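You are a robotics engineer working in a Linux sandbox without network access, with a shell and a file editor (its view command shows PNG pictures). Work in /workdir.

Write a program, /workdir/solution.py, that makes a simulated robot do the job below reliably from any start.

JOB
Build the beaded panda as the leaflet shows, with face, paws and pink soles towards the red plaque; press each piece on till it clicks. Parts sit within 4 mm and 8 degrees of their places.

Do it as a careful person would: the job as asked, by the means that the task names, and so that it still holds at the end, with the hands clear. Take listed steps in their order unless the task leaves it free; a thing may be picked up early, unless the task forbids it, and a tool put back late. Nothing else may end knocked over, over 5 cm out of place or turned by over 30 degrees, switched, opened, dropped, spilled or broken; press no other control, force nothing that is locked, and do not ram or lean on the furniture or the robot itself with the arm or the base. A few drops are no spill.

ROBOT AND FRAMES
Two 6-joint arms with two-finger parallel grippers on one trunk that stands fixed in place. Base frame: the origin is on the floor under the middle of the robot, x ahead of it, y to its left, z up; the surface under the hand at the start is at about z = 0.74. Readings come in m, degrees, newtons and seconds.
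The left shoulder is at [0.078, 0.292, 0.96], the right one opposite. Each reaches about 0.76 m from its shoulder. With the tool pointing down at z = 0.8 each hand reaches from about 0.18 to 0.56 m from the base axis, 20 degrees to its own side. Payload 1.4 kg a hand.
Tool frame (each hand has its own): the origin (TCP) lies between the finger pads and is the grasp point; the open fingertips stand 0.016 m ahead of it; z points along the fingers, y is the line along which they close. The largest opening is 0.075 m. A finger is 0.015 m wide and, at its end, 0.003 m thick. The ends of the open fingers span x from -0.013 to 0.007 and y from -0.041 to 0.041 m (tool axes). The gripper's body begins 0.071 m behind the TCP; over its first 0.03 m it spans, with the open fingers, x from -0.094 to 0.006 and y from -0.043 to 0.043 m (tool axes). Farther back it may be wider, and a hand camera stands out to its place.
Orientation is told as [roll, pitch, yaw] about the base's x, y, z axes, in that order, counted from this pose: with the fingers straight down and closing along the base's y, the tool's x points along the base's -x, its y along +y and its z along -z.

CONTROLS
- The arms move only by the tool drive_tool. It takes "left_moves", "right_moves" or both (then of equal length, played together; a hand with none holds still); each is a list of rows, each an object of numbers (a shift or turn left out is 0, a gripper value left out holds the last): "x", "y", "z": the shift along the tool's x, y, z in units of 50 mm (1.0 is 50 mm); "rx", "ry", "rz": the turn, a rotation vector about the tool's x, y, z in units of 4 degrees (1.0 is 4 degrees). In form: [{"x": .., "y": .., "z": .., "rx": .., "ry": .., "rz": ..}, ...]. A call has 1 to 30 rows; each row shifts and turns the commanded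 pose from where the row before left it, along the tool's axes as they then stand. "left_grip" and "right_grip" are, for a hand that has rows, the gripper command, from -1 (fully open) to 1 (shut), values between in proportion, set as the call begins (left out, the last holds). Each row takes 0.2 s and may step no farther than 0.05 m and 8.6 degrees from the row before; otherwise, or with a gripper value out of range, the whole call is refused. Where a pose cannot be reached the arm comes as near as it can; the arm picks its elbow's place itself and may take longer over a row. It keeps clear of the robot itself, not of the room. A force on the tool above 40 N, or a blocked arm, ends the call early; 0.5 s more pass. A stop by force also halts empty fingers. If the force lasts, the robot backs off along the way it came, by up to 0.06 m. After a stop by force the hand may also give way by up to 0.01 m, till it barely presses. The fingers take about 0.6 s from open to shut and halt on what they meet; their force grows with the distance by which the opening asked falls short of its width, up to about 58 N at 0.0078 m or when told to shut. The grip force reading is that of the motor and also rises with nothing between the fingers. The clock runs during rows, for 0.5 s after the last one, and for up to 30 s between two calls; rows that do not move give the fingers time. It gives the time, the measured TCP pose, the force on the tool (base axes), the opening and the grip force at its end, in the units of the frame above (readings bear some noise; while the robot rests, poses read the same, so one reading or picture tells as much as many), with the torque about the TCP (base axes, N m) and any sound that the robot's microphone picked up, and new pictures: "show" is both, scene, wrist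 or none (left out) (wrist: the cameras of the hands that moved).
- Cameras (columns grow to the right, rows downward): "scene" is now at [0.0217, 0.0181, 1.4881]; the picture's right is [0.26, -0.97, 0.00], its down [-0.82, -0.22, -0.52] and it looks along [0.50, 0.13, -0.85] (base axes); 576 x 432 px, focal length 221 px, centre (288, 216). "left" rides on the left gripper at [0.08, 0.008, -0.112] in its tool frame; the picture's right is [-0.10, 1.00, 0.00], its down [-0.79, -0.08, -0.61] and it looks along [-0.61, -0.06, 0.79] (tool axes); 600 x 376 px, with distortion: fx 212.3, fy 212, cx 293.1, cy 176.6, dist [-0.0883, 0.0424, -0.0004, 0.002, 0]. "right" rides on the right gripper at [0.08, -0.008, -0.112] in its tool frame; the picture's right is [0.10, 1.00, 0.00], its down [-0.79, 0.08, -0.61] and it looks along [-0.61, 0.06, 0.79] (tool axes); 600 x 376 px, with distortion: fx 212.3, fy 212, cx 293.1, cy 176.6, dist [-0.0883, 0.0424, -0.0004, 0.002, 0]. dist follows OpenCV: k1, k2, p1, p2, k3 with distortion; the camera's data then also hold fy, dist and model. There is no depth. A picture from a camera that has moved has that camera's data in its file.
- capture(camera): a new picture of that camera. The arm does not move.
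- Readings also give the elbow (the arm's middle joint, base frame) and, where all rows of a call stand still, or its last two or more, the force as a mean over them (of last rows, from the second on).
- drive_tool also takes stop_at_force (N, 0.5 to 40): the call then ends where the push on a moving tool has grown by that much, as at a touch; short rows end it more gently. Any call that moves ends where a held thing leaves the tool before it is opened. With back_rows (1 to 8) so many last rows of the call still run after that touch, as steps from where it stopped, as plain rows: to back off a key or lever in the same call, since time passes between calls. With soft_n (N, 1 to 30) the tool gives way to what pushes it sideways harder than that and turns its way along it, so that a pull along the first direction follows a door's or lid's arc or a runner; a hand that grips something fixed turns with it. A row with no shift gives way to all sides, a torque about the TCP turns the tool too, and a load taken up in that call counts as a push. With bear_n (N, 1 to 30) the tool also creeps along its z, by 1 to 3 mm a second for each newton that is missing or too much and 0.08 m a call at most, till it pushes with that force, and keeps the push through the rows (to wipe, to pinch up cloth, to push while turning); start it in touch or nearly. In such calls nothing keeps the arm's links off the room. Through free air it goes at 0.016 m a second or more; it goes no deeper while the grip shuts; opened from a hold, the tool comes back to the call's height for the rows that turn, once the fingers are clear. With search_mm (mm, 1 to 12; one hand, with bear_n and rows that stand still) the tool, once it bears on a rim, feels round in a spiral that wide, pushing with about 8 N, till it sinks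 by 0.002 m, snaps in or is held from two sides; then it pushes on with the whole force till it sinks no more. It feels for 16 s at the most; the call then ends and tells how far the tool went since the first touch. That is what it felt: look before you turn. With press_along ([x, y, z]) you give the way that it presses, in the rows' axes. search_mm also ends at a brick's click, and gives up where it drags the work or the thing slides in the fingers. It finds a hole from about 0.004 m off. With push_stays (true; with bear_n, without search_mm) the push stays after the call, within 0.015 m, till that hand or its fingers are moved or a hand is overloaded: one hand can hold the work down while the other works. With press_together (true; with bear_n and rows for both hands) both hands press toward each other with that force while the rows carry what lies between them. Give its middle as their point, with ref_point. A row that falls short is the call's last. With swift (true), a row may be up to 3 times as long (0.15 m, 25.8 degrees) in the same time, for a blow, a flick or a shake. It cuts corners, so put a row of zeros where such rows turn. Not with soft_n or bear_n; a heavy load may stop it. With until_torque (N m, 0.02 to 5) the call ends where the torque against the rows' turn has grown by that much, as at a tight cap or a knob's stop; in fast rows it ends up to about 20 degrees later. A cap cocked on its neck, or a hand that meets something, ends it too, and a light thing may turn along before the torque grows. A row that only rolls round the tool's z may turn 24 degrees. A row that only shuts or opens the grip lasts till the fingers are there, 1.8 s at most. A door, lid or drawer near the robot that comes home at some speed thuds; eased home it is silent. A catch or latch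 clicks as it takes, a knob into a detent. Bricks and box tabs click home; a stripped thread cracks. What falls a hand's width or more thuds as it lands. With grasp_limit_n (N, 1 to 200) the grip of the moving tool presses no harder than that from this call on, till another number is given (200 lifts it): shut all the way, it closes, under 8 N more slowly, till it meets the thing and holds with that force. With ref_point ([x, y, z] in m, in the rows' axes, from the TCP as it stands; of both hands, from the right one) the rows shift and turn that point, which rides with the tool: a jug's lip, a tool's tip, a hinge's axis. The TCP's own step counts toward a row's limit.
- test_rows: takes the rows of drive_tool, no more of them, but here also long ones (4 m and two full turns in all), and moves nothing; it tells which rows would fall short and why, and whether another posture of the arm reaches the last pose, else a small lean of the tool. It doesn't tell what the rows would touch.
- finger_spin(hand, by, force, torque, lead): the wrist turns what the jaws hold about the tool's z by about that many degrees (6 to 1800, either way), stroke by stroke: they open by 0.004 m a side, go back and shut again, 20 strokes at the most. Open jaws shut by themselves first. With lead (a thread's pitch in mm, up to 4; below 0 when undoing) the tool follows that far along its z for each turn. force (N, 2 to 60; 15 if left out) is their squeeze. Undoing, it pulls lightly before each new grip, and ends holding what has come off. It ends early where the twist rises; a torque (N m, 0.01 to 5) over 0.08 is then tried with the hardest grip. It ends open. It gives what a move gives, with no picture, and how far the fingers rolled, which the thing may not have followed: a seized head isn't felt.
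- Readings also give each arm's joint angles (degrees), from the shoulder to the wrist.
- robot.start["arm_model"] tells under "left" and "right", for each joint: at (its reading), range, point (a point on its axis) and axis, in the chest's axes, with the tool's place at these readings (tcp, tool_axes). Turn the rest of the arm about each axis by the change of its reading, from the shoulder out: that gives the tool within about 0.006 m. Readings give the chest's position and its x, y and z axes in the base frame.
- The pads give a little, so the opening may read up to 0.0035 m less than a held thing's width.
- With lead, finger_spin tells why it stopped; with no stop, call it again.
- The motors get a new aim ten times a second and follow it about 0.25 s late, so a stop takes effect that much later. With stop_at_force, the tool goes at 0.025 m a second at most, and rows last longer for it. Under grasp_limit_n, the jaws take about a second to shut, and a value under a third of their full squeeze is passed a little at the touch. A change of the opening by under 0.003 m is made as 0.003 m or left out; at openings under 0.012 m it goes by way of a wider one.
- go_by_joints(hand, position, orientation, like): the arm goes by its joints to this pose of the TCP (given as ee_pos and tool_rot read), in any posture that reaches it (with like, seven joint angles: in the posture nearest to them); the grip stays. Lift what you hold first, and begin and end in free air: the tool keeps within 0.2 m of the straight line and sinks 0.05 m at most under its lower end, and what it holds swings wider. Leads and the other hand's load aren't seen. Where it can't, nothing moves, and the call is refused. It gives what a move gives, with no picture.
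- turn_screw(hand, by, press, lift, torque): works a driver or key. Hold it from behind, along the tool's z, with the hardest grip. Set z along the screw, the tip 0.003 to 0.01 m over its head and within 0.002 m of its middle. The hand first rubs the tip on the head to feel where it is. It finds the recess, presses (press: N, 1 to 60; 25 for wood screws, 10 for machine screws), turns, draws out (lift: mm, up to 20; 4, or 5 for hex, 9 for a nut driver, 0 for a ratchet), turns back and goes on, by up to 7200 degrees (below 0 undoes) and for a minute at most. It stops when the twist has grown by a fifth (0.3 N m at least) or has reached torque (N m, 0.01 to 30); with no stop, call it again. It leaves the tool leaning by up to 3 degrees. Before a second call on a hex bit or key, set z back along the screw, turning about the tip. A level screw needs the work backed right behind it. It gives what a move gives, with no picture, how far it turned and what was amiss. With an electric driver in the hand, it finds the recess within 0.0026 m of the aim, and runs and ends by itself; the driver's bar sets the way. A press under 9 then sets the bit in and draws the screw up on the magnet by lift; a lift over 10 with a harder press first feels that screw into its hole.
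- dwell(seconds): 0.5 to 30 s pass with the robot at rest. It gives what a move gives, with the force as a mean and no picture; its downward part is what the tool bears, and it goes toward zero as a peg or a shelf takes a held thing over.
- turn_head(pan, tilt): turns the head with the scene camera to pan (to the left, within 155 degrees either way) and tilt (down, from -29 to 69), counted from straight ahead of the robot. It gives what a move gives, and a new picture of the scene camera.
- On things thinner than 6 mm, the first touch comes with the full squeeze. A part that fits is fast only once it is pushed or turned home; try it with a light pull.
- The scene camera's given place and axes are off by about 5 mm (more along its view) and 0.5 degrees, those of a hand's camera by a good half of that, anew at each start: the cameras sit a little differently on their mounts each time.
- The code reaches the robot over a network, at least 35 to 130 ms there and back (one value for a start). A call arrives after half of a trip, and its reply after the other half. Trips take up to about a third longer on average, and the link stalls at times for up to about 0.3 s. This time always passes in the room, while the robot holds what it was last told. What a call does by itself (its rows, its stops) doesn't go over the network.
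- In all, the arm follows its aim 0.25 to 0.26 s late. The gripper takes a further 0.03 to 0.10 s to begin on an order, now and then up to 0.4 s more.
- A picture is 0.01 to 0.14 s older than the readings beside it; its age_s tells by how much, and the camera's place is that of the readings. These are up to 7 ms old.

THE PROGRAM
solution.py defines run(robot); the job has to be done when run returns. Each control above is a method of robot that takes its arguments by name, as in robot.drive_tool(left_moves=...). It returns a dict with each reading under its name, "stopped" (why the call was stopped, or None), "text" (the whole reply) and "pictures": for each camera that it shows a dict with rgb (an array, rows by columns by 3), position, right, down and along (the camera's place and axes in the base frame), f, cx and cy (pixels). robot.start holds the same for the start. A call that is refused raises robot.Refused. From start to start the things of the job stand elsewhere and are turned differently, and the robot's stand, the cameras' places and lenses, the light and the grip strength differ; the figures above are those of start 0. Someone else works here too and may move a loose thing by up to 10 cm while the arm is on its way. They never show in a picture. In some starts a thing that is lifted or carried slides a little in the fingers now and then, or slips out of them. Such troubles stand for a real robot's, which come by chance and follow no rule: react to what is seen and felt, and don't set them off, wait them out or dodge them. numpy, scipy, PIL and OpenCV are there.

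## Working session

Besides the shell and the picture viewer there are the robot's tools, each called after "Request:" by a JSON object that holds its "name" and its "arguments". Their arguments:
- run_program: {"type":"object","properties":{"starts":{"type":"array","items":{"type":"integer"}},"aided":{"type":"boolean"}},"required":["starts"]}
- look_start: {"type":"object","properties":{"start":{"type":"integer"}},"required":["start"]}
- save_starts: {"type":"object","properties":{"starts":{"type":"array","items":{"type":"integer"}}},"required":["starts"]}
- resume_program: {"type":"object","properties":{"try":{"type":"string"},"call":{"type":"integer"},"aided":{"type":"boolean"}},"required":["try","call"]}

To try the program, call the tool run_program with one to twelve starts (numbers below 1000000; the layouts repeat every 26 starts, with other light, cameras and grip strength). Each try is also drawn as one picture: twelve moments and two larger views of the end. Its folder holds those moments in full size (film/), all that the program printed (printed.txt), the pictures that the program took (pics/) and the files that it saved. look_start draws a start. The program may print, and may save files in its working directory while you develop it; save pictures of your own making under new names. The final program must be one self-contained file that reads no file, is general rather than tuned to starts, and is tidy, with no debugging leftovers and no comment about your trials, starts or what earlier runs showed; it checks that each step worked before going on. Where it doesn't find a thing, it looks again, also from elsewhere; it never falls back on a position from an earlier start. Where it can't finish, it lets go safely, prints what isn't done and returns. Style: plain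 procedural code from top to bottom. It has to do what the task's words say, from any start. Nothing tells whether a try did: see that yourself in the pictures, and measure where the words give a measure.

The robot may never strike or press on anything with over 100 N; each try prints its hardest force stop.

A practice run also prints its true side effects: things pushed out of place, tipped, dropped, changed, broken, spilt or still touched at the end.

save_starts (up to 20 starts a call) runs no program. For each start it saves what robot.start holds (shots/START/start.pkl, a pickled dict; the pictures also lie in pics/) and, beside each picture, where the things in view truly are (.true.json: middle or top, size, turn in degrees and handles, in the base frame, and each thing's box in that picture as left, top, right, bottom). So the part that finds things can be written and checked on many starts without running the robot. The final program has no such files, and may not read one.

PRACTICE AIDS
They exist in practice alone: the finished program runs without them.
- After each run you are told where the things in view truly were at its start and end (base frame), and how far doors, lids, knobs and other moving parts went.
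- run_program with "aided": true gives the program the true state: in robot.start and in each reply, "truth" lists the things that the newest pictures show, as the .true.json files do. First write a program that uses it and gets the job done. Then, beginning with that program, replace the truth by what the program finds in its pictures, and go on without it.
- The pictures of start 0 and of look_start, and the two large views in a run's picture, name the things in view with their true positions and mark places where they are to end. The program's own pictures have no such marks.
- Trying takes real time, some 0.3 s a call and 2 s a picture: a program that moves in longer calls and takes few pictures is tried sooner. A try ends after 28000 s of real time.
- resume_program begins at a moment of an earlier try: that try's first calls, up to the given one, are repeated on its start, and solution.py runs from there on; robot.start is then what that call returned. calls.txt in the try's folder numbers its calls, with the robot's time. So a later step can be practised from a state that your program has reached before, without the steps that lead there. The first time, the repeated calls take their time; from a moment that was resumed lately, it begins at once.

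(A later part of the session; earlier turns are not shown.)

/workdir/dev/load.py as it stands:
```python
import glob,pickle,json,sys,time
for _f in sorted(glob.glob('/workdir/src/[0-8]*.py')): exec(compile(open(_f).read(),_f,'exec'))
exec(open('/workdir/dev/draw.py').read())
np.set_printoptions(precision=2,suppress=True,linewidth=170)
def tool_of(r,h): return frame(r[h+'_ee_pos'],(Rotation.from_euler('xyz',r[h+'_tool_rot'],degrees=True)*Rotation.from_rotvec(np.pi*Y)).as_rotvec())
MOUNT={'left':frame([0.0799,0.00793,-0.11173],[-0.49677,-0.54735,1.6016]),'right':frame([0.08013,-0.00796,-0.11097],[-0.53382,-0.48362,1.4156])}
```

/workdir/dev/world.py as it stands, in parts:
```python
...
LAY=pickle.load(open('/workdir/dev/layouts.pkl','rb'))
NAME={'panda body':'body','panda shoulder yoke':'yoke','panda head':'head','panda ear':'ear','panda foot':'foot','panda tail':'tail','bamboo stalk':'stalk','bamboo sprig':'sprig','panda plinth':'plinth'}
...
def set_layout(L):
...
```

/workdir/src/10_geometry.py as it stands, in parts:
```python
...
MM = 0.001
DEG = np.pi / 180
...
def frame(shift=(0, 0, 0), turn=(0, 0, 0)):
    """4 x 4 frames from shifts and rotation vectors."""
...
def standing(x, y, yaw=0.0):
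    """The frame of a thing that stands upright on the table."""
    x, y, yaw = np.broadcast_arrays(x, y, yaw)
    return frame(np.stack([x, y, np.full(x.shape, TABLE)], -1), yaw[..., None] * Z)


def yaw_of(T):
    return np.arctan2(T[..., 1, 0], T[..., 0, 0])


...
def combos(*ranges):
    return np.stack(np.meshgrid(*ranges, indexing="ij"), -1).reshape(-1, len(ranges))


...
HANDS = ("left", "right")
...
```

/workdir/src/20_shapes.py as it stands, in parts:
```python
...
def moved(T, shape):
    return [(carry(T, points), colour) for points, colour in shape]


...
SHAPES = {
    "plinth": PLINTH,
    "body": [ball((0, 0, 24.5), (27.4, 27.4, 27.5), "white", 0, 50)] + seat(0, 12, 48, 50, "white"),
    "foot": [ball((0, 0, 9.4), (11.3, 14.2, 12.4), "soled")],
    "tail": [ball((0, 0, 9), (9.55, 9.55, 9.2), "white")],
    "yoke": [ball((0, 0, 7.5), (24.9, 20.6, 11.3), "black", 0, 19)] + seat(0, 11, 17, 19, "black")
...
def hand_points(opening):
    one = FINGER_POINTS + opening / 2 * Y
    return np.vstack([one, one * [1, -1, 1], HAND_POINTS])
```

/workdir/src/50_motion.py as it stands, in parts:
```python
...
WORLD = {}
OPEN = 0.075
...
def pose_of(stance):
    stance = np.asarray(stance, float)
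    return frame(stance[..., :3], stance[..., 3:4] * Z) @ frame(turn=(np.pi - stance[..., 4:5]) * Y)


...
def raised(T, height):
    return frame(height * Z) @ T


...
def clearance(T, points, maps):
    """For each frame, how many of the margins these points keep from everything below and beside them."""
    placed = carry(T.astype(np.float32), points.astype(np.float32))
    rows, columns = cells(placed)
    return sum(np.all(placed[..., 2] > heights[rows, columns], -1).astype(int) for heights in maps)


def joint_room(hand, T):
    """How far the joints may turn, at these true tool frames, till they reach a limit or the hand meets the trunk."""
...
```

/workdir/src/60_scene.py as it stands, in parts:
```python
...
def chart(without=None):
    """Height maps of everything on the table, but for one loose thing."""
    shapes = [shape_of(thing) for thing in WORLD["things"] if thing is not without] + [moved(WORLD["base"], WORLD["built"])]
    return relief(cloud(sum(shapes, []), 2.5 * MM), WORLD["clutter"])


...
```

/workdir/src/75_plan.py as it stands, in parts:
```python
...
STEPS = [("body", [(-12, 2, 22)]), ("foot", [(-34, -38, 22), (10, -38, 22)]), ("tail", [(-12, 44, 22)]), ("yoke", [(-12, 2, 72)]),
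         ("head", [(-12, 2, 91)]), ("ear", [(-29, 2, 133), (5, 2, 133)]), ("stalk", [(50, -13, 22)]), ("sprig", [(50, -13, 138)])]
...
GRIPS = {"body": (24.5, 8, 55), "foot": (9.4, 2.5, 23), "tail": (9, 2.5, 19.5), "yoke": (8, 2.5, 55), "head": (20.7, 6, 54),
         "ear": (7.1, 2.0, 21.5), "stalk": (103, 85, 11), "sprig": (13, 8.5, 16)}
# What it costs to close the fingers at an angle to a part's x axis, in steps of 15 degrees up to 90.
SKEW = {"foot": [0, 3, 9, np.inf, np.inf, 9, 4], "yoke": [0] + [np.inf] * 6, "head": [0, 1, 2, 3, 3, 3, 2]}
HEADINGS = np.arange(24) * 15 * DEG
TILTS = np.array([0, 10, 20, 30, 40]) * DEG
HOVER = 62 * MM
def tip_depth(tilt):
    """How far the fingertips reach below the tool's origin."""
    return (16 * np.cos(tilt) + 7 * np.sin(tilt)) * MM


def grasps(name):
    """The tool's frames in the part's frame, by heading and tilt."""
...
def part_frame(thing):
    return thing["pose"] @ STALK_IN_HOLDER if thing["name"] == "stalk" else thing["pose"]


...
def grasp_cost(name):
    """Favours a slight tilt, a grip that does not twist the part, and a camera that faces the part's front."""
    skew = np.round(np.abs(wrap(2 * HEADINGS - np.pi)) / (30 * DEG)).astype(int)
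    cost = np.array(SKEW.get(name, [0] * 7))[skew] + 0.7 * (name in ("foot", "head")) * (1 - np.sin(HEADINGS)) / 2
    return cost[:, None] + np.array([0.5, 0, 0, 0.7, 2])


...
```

```bash
cd /workdir; cat > /tmp/t4.py <<'E'
exec(open('/workdir/dev/world.py').read())
for L,name,gone in ((4,'foot',['body']),(5,'yoke',['body','foot','tail']),(18,'sprig',['body','foot','tail','yoke','head','ear']),(20,'yoke',['body','foot','tail']),(10,'foot',['body']),(7,'foot',['body'])):
    set_layout(L); WORLD['things']=[t for t in WORLD['things'] if t['name'] not in gone]
    for th in [t for t in WORLD['things'] if t['name']==name]:
        m=chart(th); G=part_frame(th)@grasps(name); print(L,name,th['pose'][:2,3]*1e3,yaw_of(th['pose'])/DEG)
        for h in HANDS:
            room=joint_room(h,G)/DEG; kept=clearance(G,hand_points(min(GRIPS[name][2]*MM+14*MM,OPEN)),m)
            if room.max()<0: continue
            for k in range(5): print('  ',h[0],k*10,' '.join('%2d/%d'%(r,c) if r>0 else '  . ' for r,c in zip(room[:,k],kept[:,k])))
E
OMP_NUM_THREADS=1 python3 /tmp/t4.py
```

```text
4 foot [518. 175.] -59.00000000000001
   l 0 26/4 23/4 20/4 19/4 20/4 24/4 27/4 29/4 32/4 31/4 16/4  1/4   .    .    .    .    .    .    .   3/4 19/4 34/4 32/4 29/4
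   l 10 42/4 43/4 44/4 45/4 44/4 43/4 42/4 39/4 37/4 28/4 12/4   .    .    .    .    .    .    .    .   0/4 15/4 30/4 37/4 40/4
   l 20 56/4 60/4 63/4 64/4 63/4 60/4 55/4 48/4 40/4 24/4  8/4   .    .    .    .    .    .    .    .    .  10/4 26/4 42/4 49/4
   l 30 66/4 72/4 72/4 71/4 72/4 71/4 65/4 54/4 36/4 19/4  2/4   .    .    .    .    .    .    .    .    .   5/4 22/4 39/4 56/4
   l 40 57/4 64/4 60/4 59/4 60/4 65/4 56/4 50/4 32/4 13/4   .    .    .    .    .    .    .    .    .    .    .  16/0 36/0 51/4
   r 0   .    .    .    .    .    .    .    .    .    .    .    .    .    .    .    .    .    .    .    .    .    .    .    . 
   r 10   .    .    .    .    .    .    .    .    .    .    .    .    .    .    .    .    .    .    .    .    .    .    .    . 
   r 20   .    .    .    .    .    .    .    .    .    .    .    .    .    .    .    .    .    .    .    .    .    .    .    . 
   r 30   .    .    .    .    .    .    .    .    .    .    .    .    .    .    .    .    .    .    .    .    .    .    .    . 
   r 40   .    .    .    .    .    .    .   6/4   .    .    .    .    .    .    .    .    .    .    .    .    .    .    .    . 
4 foot [204. 186.] 72.0
   r 0   .    .    .    .    .    .    .    .    .    .    .    .    .    .    .    .    .    .    .    .    .    .    .    . 
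   r 10   .    .    .    .    .    .    .    .    .    .    .    .    .    .    .    .    .    .    .    .    .    .    .    . 
   r 20   .    .    .    .    .    .    .    .    .    .    .    .    .    .    .    .    .    .    .    .    .    .    .    . 
   r 30   .    .    .    .    .    .    .    .    .    .    .    .    .    .    .    .    .    .    .    .    .    .    .    . 
   r 40   .    .    .    .   0/3  2/4  3/4   .    .    .    .    .    .    .    .    .    .    .    .    .    .    .    .    . 
5 yoke [ 583.04 -183.12] 55.0
   r 0   .    .    .    .   7/4  4/4   .    .    .    .    .    .    .    .  12/4   .    .    .    .    .    .    .    .    . 
   r 10   .    .    .    .    .    .    .    .    .    .    .    .    .    .    .    .    .    .    .    .    .    .    .    . 
   r 20 30/4 23/4 13/4   .    .    .    .    .    .    .    .    .    .    .    .    .   8/4 20/4 28/0 33/0 36/4 37/4 36/4 34/4
   r 30 47/4 37/4 22/4   .    .    .    .    .    .    .    .    .    .    .    .    .  15/4 33/4 44/0 51/0 56/4 57/4 56/4 53/4
   r 40 58/4 47/4 27/4   .    .    .    .    .    .    .    .    .    .    .    .    .  17/4 41/0 56/0 64/0 69/1 70/4 69/4 67/4
18 sprig [196.54  15.32] 6.000000000000001
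   l 0   .    .    .    .    .    .    .    .    .    .    .    .    .    .    .    .    .    .    .    .    .    .   0/0  0/0
   l 10   .    .    .    .    .    .    .    .    .    .    .    .    .    .    .    .    .    .    .    .    .    .    .    . 
   l 20   .    .    .    .    .    .    .    .    .    .    .    .    .    .    .    .    .    .    .    .    .    .    .    . 
   l 30   .    .    .    .    .    .    .    .    .    .    .    .    .    .    .    .    .    .    .    .    .    .    .    . 
   l 40   .    .    .    .    .    .    .    .    .    .    .    .    .   1/4   .    .    .    .    .    .    .    .    .    . 
   r 0  0/0  0/0   .    .    .    .    .    .    .    .    .    .    .    .    .    .    .    .    .    .    .    .    .   0/0
   r 10   .    .    .    .    .    .    .    .    .    .    .    .    .    .    .    .    .    .    .    .    .    .    .    . 
   r 20   .    .    .    .    .    .    .    .    .    .    .    .    .    .    .    .    .    .    .    .    .    .    .    . 
   r 30   .    .    .    .    .    .    .    .    .    .    .    .    .    .    .    .    .    .    .    .    .    .    .    . 
   r 40   .    .    .    .    .    .    .    .    .    .   0/4   .    .    .    .    .    .    .    .    .    .    .    .    . 
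20 yoke [233.94 200.05] -69.0
   l 0  7/4  8/0  4/0  2/0  1/0  1/0  2/0  4/0  7/0  7/4  6/4  0/4   .    .    .    .    .    .    .    .    .    .    .   5/4
   l 10  5/3  0/0   .    .    .    .    .    .    .   5/2  5/4   .    .    .    .    .    .    .    .    .    .    .   0/4  4/4
   l 20  1/2   .    .    .    .    .    .    .    .    .   0/4   .    .    .    .    .    .    .    .    .    .   0/3  2/4  4/4
   l 30   .    .    .    .    .    .    .    .    .    .    .    .    .    .    .    .    .    .    .    .   1/4  4/4  3/4  3/4
   l 40   .    .    .    .    .    .    .    .    .    .    .    .    .    .    .    .    .    .    .    .    .   5/4  5/4  2/4
   r 0   .    .   5/0  3/0   .    .    .    .    .    .    .    .    .    .    .    .    .    .    .    .    .    .    .    . 
   r 10   .    .    .    .    .    .    .    .    .   6/2  5/4  1/4   .    .    .    .    .    .    .    .    .    .    .    . 
   r 20   .    .    .    .    .    .    .    .    .   0/0  4/4  2/4  1/3   .    .    .    .    .    .    .    .    .    .    . 
   r 30   .    .    .    .    .    .    .    .    .    .   3/4  3/4  4/4  5/4  5/4  6/4   .    .    .    .    .    .    .    . 
   r 40   .    .    .    .    .    .    .    .    .    .   1/4  4/4  8/4 10/4 13/4   .    .    .    .    .    .    .    .    . 
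10 foot [509. 315.] 55.0
   l 0 35/4 37/4 39/4 25/4 10/4   .    .    .    .    .    .    .    .  11/3 26/4 39/4 37/3 34/3 33/3 31/3 31/4 31/4 31/4 33/4
   l 10 46/4 44/4 36/4 21/4  6/4   .    .    .    .    .    .    .    .   7/4 22/4 37/4 44/4 46/4 48/3 49/3 50/4 50/4 49/4 48/4
   l 20 56/4 48/4 32/4 16/4  1/4   .    .    .    .    .    .    .    .   2/4 17/4 33/4 49/4 57/4 62/4 66/4 68/4 68/4 66/4 62/4
   l 30 62/4 45/4 28/4 11/4   .    .    .    .    .    .    .    .    .    .  12/4 29/4 47/4 63/4 68/4 66/4 64/4 64/4 66/3 68/3
   l 40 53/3 43/3 23/4  4/4   .    .    .    .    .    .    .    .    .    .   6/4 24/4 44/4 53/4 60/4 55/4 52/4 52/4 55/3 60/3
10 foot [673. 283.] -124.0
   l 0   .    .    .    .    .    .    .    .    .    .    .    .    .    .    .    .    .    .    .    .    .    .    .    . 
   l 10   .    .    .    .    .    .    .    .    .    .    .    .    .    .    .    .    .    .    .    .    .    .    .    . 
   l 20   .    .    .    .    .    .    .    .    .    .    .    .    .    .    .    .    .    .    .    .    .    .    .    . 
   l 30   .    .    .    .    .    .    .   8/4 13/4 10/4   .    .    .    .    .    .    .    .    .    .    .    .    .    . 
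   l 40   .    .    .    .    .   9/0 29/0 38/4 41/4 40/4 33/4 18/4   .    .    .    .    .    .    .    .    .    .    .    . 
7 foot [340.  95.] 8.0
   l 0 37/4 38/4 41/4 35/4 20/4  5/4   .    .    .    .    .    .    .   3/4 19/4 29/4 34/4 40/4 47/4 47/4 45/4 41/4 38/4 37/4
   l 10 25/4 27/4 32/4 30/4 15/4  0/4   .    .    .    .    .    .    .    .  13/4 29/4 37/4 41/4 46/4 45/4 38/4 31/4 27/4 25/4
   l 20 14/4 17/4 23/4 25/4  9/4   .    .    .    .    .    .    .    .    .   7/4 23/4 39/4 43/4 44/4 41/4 31/4 22/4 17/4 14/4
   l 30  5/4  8/4 16/4 19/4  2/4   .    .    .    .    .    .    .    .    .   1/4 17/4 34/4 44/4 43/4 37/4 25/4 15/4  8/4  5/4
   l 40   .   1/3 10/4 11/4   .    .    .    .    .    .    .    .    .    .    .   9/4 28/4 45/4 38/0 31/0 20/3  9/4  1/3   . 
   r 0 21/4 16/4 11/4  9/4 10/4 15/4 20/4 26/4 28/4 24/4 19/4  4/4   .    .    .    .    .    .    .   0/4 16/4 31/4 30/4 26/4
   r 10 25/4 27/4 32/4 38/4 41/4 41/4 40/4 37/4 34/4 31/4 15/4  0/4   .    .    .    .    .    .    .    .  12/4 27/4 27/4 25/4
   r 20 14/4 17/4 23/4 31/4 41/4 44/4 43/4 41/4 39/4 27/4 11/4   .    .    .    .    .    .    .    .    .   7/4 22/4 17/4 14/4
   r 30  5/4  9/4 16/4 26/4 38/4 43/4 44/4 45/4 40/4 22/4  6/4   .    .    .    .    .    .    .    .    .   2/4 15/4  8/4  5/4
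   r 40   .   2/3 10/4 21/4 35/4 42/4 45/4 48/4 37/4 17/4   .    .    .    .    .    .    .    .    .    .    .   9/4  1/3   . 
7 foot [417. -35.] -83.0
   l 0 14/2  7/3  2/3  1/1  5/4 11/4 18/4 25/4 29/4 27/4 12/4   .    .    .    .    .    .    .    .   7/4 23/4 30/4 26/4 21/1
   l 10 38/4 38/4 38/4 38/4 38/4 38/4 37/4 35/4 32/4 24/4  8/4   .    .    .    .    .    .    .    .   4/4 19/4 32/4 34/4 37/3
   l 20 54/4 56/4 58/4 52/4 46/4 43/4 43/4 43/4 35/4 20/4  4/4   .    .    .    .    .    .    .    .    .  15/4 31/4 41/4 48/4
   l 30 66/4 67/4 55/4 45/4 38/4 34/4 34/4 38/4 32/4 15/4   .    .    .    .    .    .    .    .    .    .  10/4 26/4 44/4 58/4
   l 40 60/4 65/4 51/4 39/4 31/4 27/4 27/4 31/4 28/4  9/4   .    .    .    .    .    .    .    .    .    .   2/4 22/4 41/4 52/4
   r 0  3/2 18/3 33/3 39/1 37/4 35/4 33/4 32/4 32/4 32/4 33/4 35/4 37/0 39/0 33/0 18/4  2/4   .    .    .    .    .    .    . 
   r 10   .  14/4 29/4 43/4 46/4 48/4 50/4 51/4 51/4 50/4 49/4 48/4 46/0 43/0 29/0 13/4   .    .    .    .    .    .    .    . 
   r 20   .   9/4 25/4 41/4 46/4 43/4 43/4 46/4 52/4 60/4 65/4 60/4 54/0 40/0 24/0  9/4   .    .    .    .    .    .    .    . 
   r 30   .   4/4 20/4 38/4 38/4 34/4 34/4 38/4 45/4 54/4 66/4 65/4 54/0 37/0 19/0  3/4   .    .    .    .    .    .    .    . 
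   r 40   .    .  14/4 34/4 31/4 27/4 27/4 31/4 39/4 50/4 56/4 56/3 50/2 33/0 13/2   .    .    .    .    .    .    .    .    . 
```

```bash
cd /workdir; cat > /tmp/t5.py <<'E'
exec(open('/workdir/dev/world.py').read())
for L in range(26):
    for t in LAY[L]:
        if t['name'] in NAME and (t['centre'][0]<0.27 or t['centre'][0]>0.63): print(L,t['name'],t['centre'],t['yaw'])
set_layout(18); WORLD['things']=[]; m=chart()
for p in ((197,15),(204,186),(219,61),(234,200),(180,0),(190,250),(200,300)):
    print(p)
    for lean in (0,8,15,25):
        C=combos(np.arange(0,360,5)*DEG,np.arange(-20,61,5)*DEG,np.array([-lean,lean])*DEG)
        T=pose_of(np.c_[np.zeros((len(C),3)),C[:,:2]])@frame(turn=C[:,2:]*X)
        T[:,:3,3]=np.r_[p,752]*MM-T[:,:3,2]*0.011
        for h in HANDS:
            room=np.minimum(joint_room(h,T),joint_room(h,raised(T,0.05))+2*DEG)/DEG
            ok=room>0; room[ok]=np.where(clearance(raised(T[ok],0.008),hand_points(0.035),m)>=2,room[ok],-1)
            k=np.argmax(room); print('   lean',lean,h,'best room %.1f'%room[k],C[k]/DEG,'n>3:',(room>3).sum(),end='')
        print()
E
OMP_NUM_THREADS=1 python3 /tmp/t5.py; cat runs/019_start19/out.txt | tail -30
```

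```text
2 panda shoulder yoke [0.258, 0.087, 0.753] -131.0
3 panda head [0.238, 0.224, 0.765] 4.0
3 panda ear [0.226, -0.139, 0.749] -58.0
4 panda ear [0.226, -0.076, 0.749] 134.0
4 panda foot [0.204, 0.186, 0.751] 72.0
10 panda foot [0.673, 0.283, 0.751] -124.0
10 panda tail [0.653, 0.194, 0.749] 101.0
12 panda head [0.635, 0.269, 0.765] -146.0
12 panda ear [0.642, -0.039, 0.749] -139.0
14 panda foot [0.249, -0.034, 0.751] 17.0
15 panda body [0.664, 0.29, 0.769] -83.0
16 panda ear [0.644, -0.142, 0.749] -103.0
18 panda head [0.269, 0.2, 0.765] -170.0
18 bamboo sprig [0.203, 0.016, 0.753] 6.0
19 bamboo sprig [0.217, 0.067, 0.753] -166.0
20 panda shoulder yoke [0.226, 0.197, 0.753] -69.0
20 panda head [0.25, 0.282, 0.765] -4.0
20 panda foot [0.26, 0.058, 0.751] 162.0
22 panda ear [0.644, 0.125, 0.749] 74.0
23 panda ear [0.254, 0.117, 0.749] 54.0
(197, 15)
   lean 0 left best room 11.5 [  0. -20.   0.] n>3: 42   lean 0 right best room 11.6 [  0. -20.   0.] n>3: 44
   lean 8 left best room 11.1 [355. -20.   8.] n>3: 36   lean 8 right best room 11.2 [  5. -20.  -8.] n>3: 40
   lean 15 left best room 8.7 [220.  45.  15.] n>3: 40   lean 15 right best room 9.3 [140.  50. -15.] n>3: 43
   lean 25 left best room 10.3 [340. -20.  25.] n>3: 77   lean 25 right best room 10.0 [135.  45. -25.] n>3: 82
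(204, 186)
   lean 0 left best room 13.9 [  0. -20.   0.] n>3: 48   lean 0 right best room 10.7 [155.  50.   0.] n>3: 46
   lean 8 left best room 13.5 [355. -20.   8.] n>3: 45   lean 8 right best room 12.6 [355. -20.  -8.] n>3: 46
   lean 15 left best room 12.3 [345. -20.  15.] n>3: 57   lean 15 right best room 11.0 [135.  50. -15.] n>3: 49
   lean 25 left best room 13.4 [345. -20.  25.] n>3: 202   lean 25 right best room 13.2 [ 20. -20. -25.] n>3: 60
(219, 61)
   lean 0 left best room 19.5 [  0. -20.   0.] n>3: 182   lean 0 right best room 19.7 [  0. -20.   0.] n>3: 176
   lean 8 left best room 19.5 [355. -20.   8.] n>3: 226   lean 8 right best room 19.6 [  5. -20.  -8.] n>3: 215
   lean 15 left best room 19.2 [350. -20.  15.] n>3: 264   lean 15 right best room 19.3 [ 10. -20. -15.] n>3: 255
   lean 25 left best room 19.4 [345. -20.  25.] n>3: 315   lean 25 right best room 19.5 [ 15. -20. -25.] n>3: 253
(234, 200)
   lean 0 left best room 24.5 [  0. -20.   0.] n>3: 394   lean 0 right best room 20.4 [145.  50.   0.] n>3: 190
   lean 8 left best room 24.7 [  5. -20.  -8.] n>3: 367   lean 8 right best room 20.9 [135.  50.  -8.] n>3: 163
   lean 15 left best room 24.7 [350. -20.  15.] n>3: 376   lean 15 right best room 21.7 [355. -20. -15.] n>3: 140
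   lean 25 left best room 24.9 [ 15. -20. -25.] n>3: 414   lean 25 right best room 22.6 [  5. -20. -25.] n>3: 112
(180, 0)
   lean 0 left best room 1.4 [205.  50.   0.] n>3: 0   lean 0 right best room 1.4 [155.  50.   0.] n>3: 0
   lean 8 left best room 3.5 [210.  50.   8.] n>3: 1   lean 8 right best room 3.5 [150.  50.  -8.] n>3: 1
   lean 15 left best room 3.9 [215.  50.  15.] n>3: 1   lean 15 right best room 3.9 [145.  50. -15.] n>3: 1
   lean 25 left best room 4.5 [220.  45.  25.] n>3: 3   lean 25 right best room 4.5 [140.  45. -25.] n>3: 3
(190, 250)
   lean 0 left best room 8.5 [  0. -20.   0.] n>3: 12   lean 0 right best room 3.6 [145.  50.   0.] n>3: 2
   lean 8 left best room 6.1 [345. -20.   8.] n>3: 7   lean 8 right best room 4.1 [135.  50.  -8.] n>3: 2
   lean 15 left best room 4.1 [330. -20.  15.] n>3: 4   lean 15 right best room 3.6 [170.  50.  15.] n>3: 2
   lean 25 left best room 6.5 [335. -20.  25.] n>3: 12   lean 25 right best room 2.4 [110.  45. -25.] n>3: 0
(200, 300)
   lean 0 left best room 12.3 [  0. -20.   0.] n>3: 34   lean 0 right best room 3.8 [130.  50.   0.] n>3: 2
   lean 8 left best room 11.9 [  5. -20.  -8.] n>3: 30   lean 8 right best room 4.4 [120.  50.  -8.] n>3: 4
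   lean 15 left best room 9.8 [ 20. -20. -15.] n>3: 25   lean 15 right best room 4.0 [110.  50. -15.] n>3: 1
   lean 25 left best room 11.1 [340. -20.  25.] n>3: 62   lean 25 right best room 2.4 [ 90.  45. -25.] n>3: 0
```

```bash
cd /workdir; python3 - <<'E'
p='src/75_plan.py'; s=open(p).read()
s=s.replace('TILTS = np.array([0, 10, 20, 30, 40]) * DEG','TILTS = np.arange(-30, 51, 10) * DEG')
s=s.replace('(16 * np.cos(tilt) + 7 * np.sin(tilt)) * MM','(16 * np.cos(tilt) + np.maximum(7 * np.sin(tilt), -12 * np.sin(tilt))) * MM')
s=s.replace('np.array([0.5, 0, 0, 0.7, 2])','np.array([5, 3, 1.5, 0.3, 0, 0, 0.7, 2, 5])')
s=s.replace('"yoke": [0] + [np.inf] * 6','"yoke": [0, 5, 12] + [np.inf] * 4')
open(p,'w').write(s)
E
cat > /tmp/t6.py <<'E'
exec(open('/workdir/dev/world.py').read())
set_layout(0); WORLD['things']=[]; WORLD['base']=standing(0.5,0.0,0.0)
for name,places in STEPS:
    for pl in places:
        m=chart(); G=WORLD['base']@frame(np.array(pl)*MM)@grasps(name); print(name,pl)
        kept=clearance(G,hand_points(GRIPS[name][2]*MM+6*MM),m)
        if name not in ('body','head','sprig'):
          for k in range(len(TILTS)): print('  %3d'%round(TILTS[k]/DEG),' '.join('%d'%c if c else '.' for c in kept[:,k]))
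        WORLD['built']+=moved(frame(np.array(pl)*MM),SHAPES[name])
E
OMP_NUM_THREADS=1 python3 /tmp/t6.py
```

```text
body (-12, 2, 22)
foot (-34, -38, 22)
  -30 . . . . . . . . . . . . . . 1 2 3 3 2 . . . . .
  -20 . . . . . . . . . . . . . . . 2 3 2 1 . . . . .
  -10 . . . . . . . . . . . . . . . 2 3 2 1 . . . . .
    0 . . . . . . . . . . . . . . . 2 3 2 1 . . . . .
   10 . . . . . . . . . . . . . . . 1 2 1 . . . . . .
   20 . . . . 1 . . . . . . . . . . . 2 . . . . . . .
   30 . . . . 2 1 . . . . . . . . . . . . . . . . . .
   40 . . . 1 2 2 . . . . . . . . . . . . . . . . . .
   50 . . . 2 3 2 1 . . . . . . . . . . . . . . . . .
foot (10, -38, 22)
  -30 . . . . . . . . . . . . . . . . . . 2 3 3 2 1 .
  -20 . . . . . . . . . . . . . . . . . . 1 2 3 2 . .
  -10 . . . . . . . . . . . . . . . . . . 1 2 3 2 . .
    0 . . . . . . . . . . . . . . . . . . 1 2 3 2 . .
   10 . . . . . . . . . . . . . . . . . . . 1 2 1 . .
   20 . . . . . . . . 1 . . . . . . . . . . . 2 . . .
   30 . . . . . . . 1 2 . . . . . . . . . . . . . . .
   40 . . . . . . . 2 2 1 . . . . . . . . . . . . . .
   50 . . . . . . 1 2 3 2 . . . . . . . . . . . . . .
tail (-12, 44, 22)
  -30 . . . . 1 2 3 2 1 . . . . . . . . . . . . . . .
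  -20 . . . . . 2 3 2 . . . . . . . . . . . . . . . .
  -10 . . . . . 1 2 1 . . . . . . . . . . . . . . . .
    0 . . . . . 1 2 1 . . . . . . . . . . . . . . . .
   10 . . . . . . 1 . . . . . . . . . . . . . . . . .
   20 . . . . . . . . . . . . . . . . . . . . . . . .
   30 . . . . . . . . . . . . . . . . . . 1 . . . . .
   40 . . . . . . . . . . . . . . . . . . 2 . . . . .
   50 . . . . . . . . . . . . . . . . . 1 2 1 . . . .
yoke (-12, 2, 72)
  -30 4 4 4 4 4 4 4 4 4 4 4 4 4 4 4 4 4 4 4 4 4 4 4 4
  -20 4 4 4 4 4 4 4 4 4 4 4 4 4 4 4 4 4 4 4 4 4 4 4 4
  -10 4 4 4 4 4 4 4 4 4 4 4 4 4 4 4 4 4 4 4 4 4 4 4 4
    0 4 4 4 4 4 4 4 4 4 4 4 4 4 4 4 4 4 4 4 4 4 4 4 4
   10 4 4 4 4 4 4 4 4 4 4 4 4 4 4 4 4 4 4 4 4 4 4 4 4
   20 4 4 4 4 4 4 4 4 4 4 4 4 4 4 4 4 4 4 4 4 4 4 4 4
   30 4 4 4 4 4 4 4 4 4 4 4 4 4 4 4 4 4 4 4 4 4 4 4 4
   40 4 4 4 4 4 4 4 4 4 4 4 4 4 4 4 4 4 4 4 4 4 4 4 4
   50 4 4 4 4 4 4 4 4 4 4 4 4 4 4 4 4 4 4 4 4 4 4 4 4
head (-12, 2, 91)
ear (-29, 2, 133)
  -30 3 3 2 2 3 3 3 3 3 3 3 3 3 3 3 3 3 3 3 3 3 2 2 3
  -20 3 3 3 2 2 3 3 3 3 3 3 3 3 3 3 3 3 3 3 3 2 2 3 3
  -10 3 3 3 3 3 3 3 3 3 3 3 3 3 3 3 3 3 3 3 3 3 3 3 3
    0 3 3 3 3 3 3 3 3 3 3 3 3 3 3 3 3 3 3 3 3 3 3 3 3
   10 3 3 3 3 3 3 3 3 3 3 3 3 3 3 3 3 3 3 3 3 3 3 3 3
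   20 3 3 3 3 3 3 3 3 3 3 3 3 3 3 3 3 3 3 3 3 3 3 3 3
   30 3 3 3 3 3 3 3 3 3 3 3 3 3 3 3 3 3 3 3 3 3 3 3 3
   40 3 3 3 3 3 3 3 3 3 3 3 3 3 3 3 3 3 3 3 3 3 3 3 3
   50 3 3 3 3 3 3 3 3 3 3 3 3 3 3 3 3 3 3 3 3 3 3 3 3
ear (5, 2, 133)
  -30 3 3 3 3 2 2 2 1 . . . . 1 . . . . 1 2 2 2 3 3 3
  -20 3 3 3 2 2 2 2 1 . . . . 2 . . . . 1 2 2 2 2 3 3
  -10 3 3 3 2 2 2 2 1 . . . . 2 1 . . . 1 2 2 2 2 3 3
    0 3 3 3 2 2 1 2 1 . . . 2 3 2 . . . 1 2 1 2 2 3 3
   10 3 3 3 2 1 1 2 1 . . 1 2 3 3 2 . . 1 2 1 2 2 3 3
   20 3 3 3 2 1 1 2 2 1 1 2 3 3 3 2 1 1 1 2 1 1 2 2 3
   30 3 3 3 1 1 1 2 2 1 2 2 3 3 3 2 1 1 2 2 1 1 1 2 3
   40 3 3 2 . . 1 2 2 2 3 3 3 3 3 3 3 2 2 2 1 . 1 2 2
   50 3 2 . . . 1 2 2 3 3 3 3 3 3 3 3 3 2 2 1 . . . 2
stalk (50, -13, 22)
  -30 4 4 4 4 4 4 4 2 . . . . . . 1 3 4 4 4 4 4 4 4 4
  -20 4 4 4 4 4 4 4 2 . . . . . . 2 3 4 4 4 4 4 4 4 4
  -10 4 4 4 4 4 4 4 3 . . . . . . 2 4 4 4 4 4 4 4 4 4
    0 4 4 4 4 4 4 4 3 1 . 2 3 . . 2 4 4 4 4 4 4 4 4 4
   10 4 4 4 4 4 4 4 3 2 2 3 3 3 2 3 4 4 4 4 4 4 4 4 4
   20 4 4 3 4 4 4 4 4 3 3 4 4 3 3 3 4 4 4 4 4 3 4 4 4
   30 3 3 3 4 4 4 4 4 4 4 4 4 4 4 4 4 4 4 4 3 3 3 3 4
   40 2 1 2 4 4 4 4 4 4 4 4 4 4 4 4 4 4 4 4 3 1 2 2 3
   50 . . 1 3 4 4 4 4 4 4 4 4 4 4 4 4 4 4 4 3 . . . .
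sprig (50, -13, 138)
```

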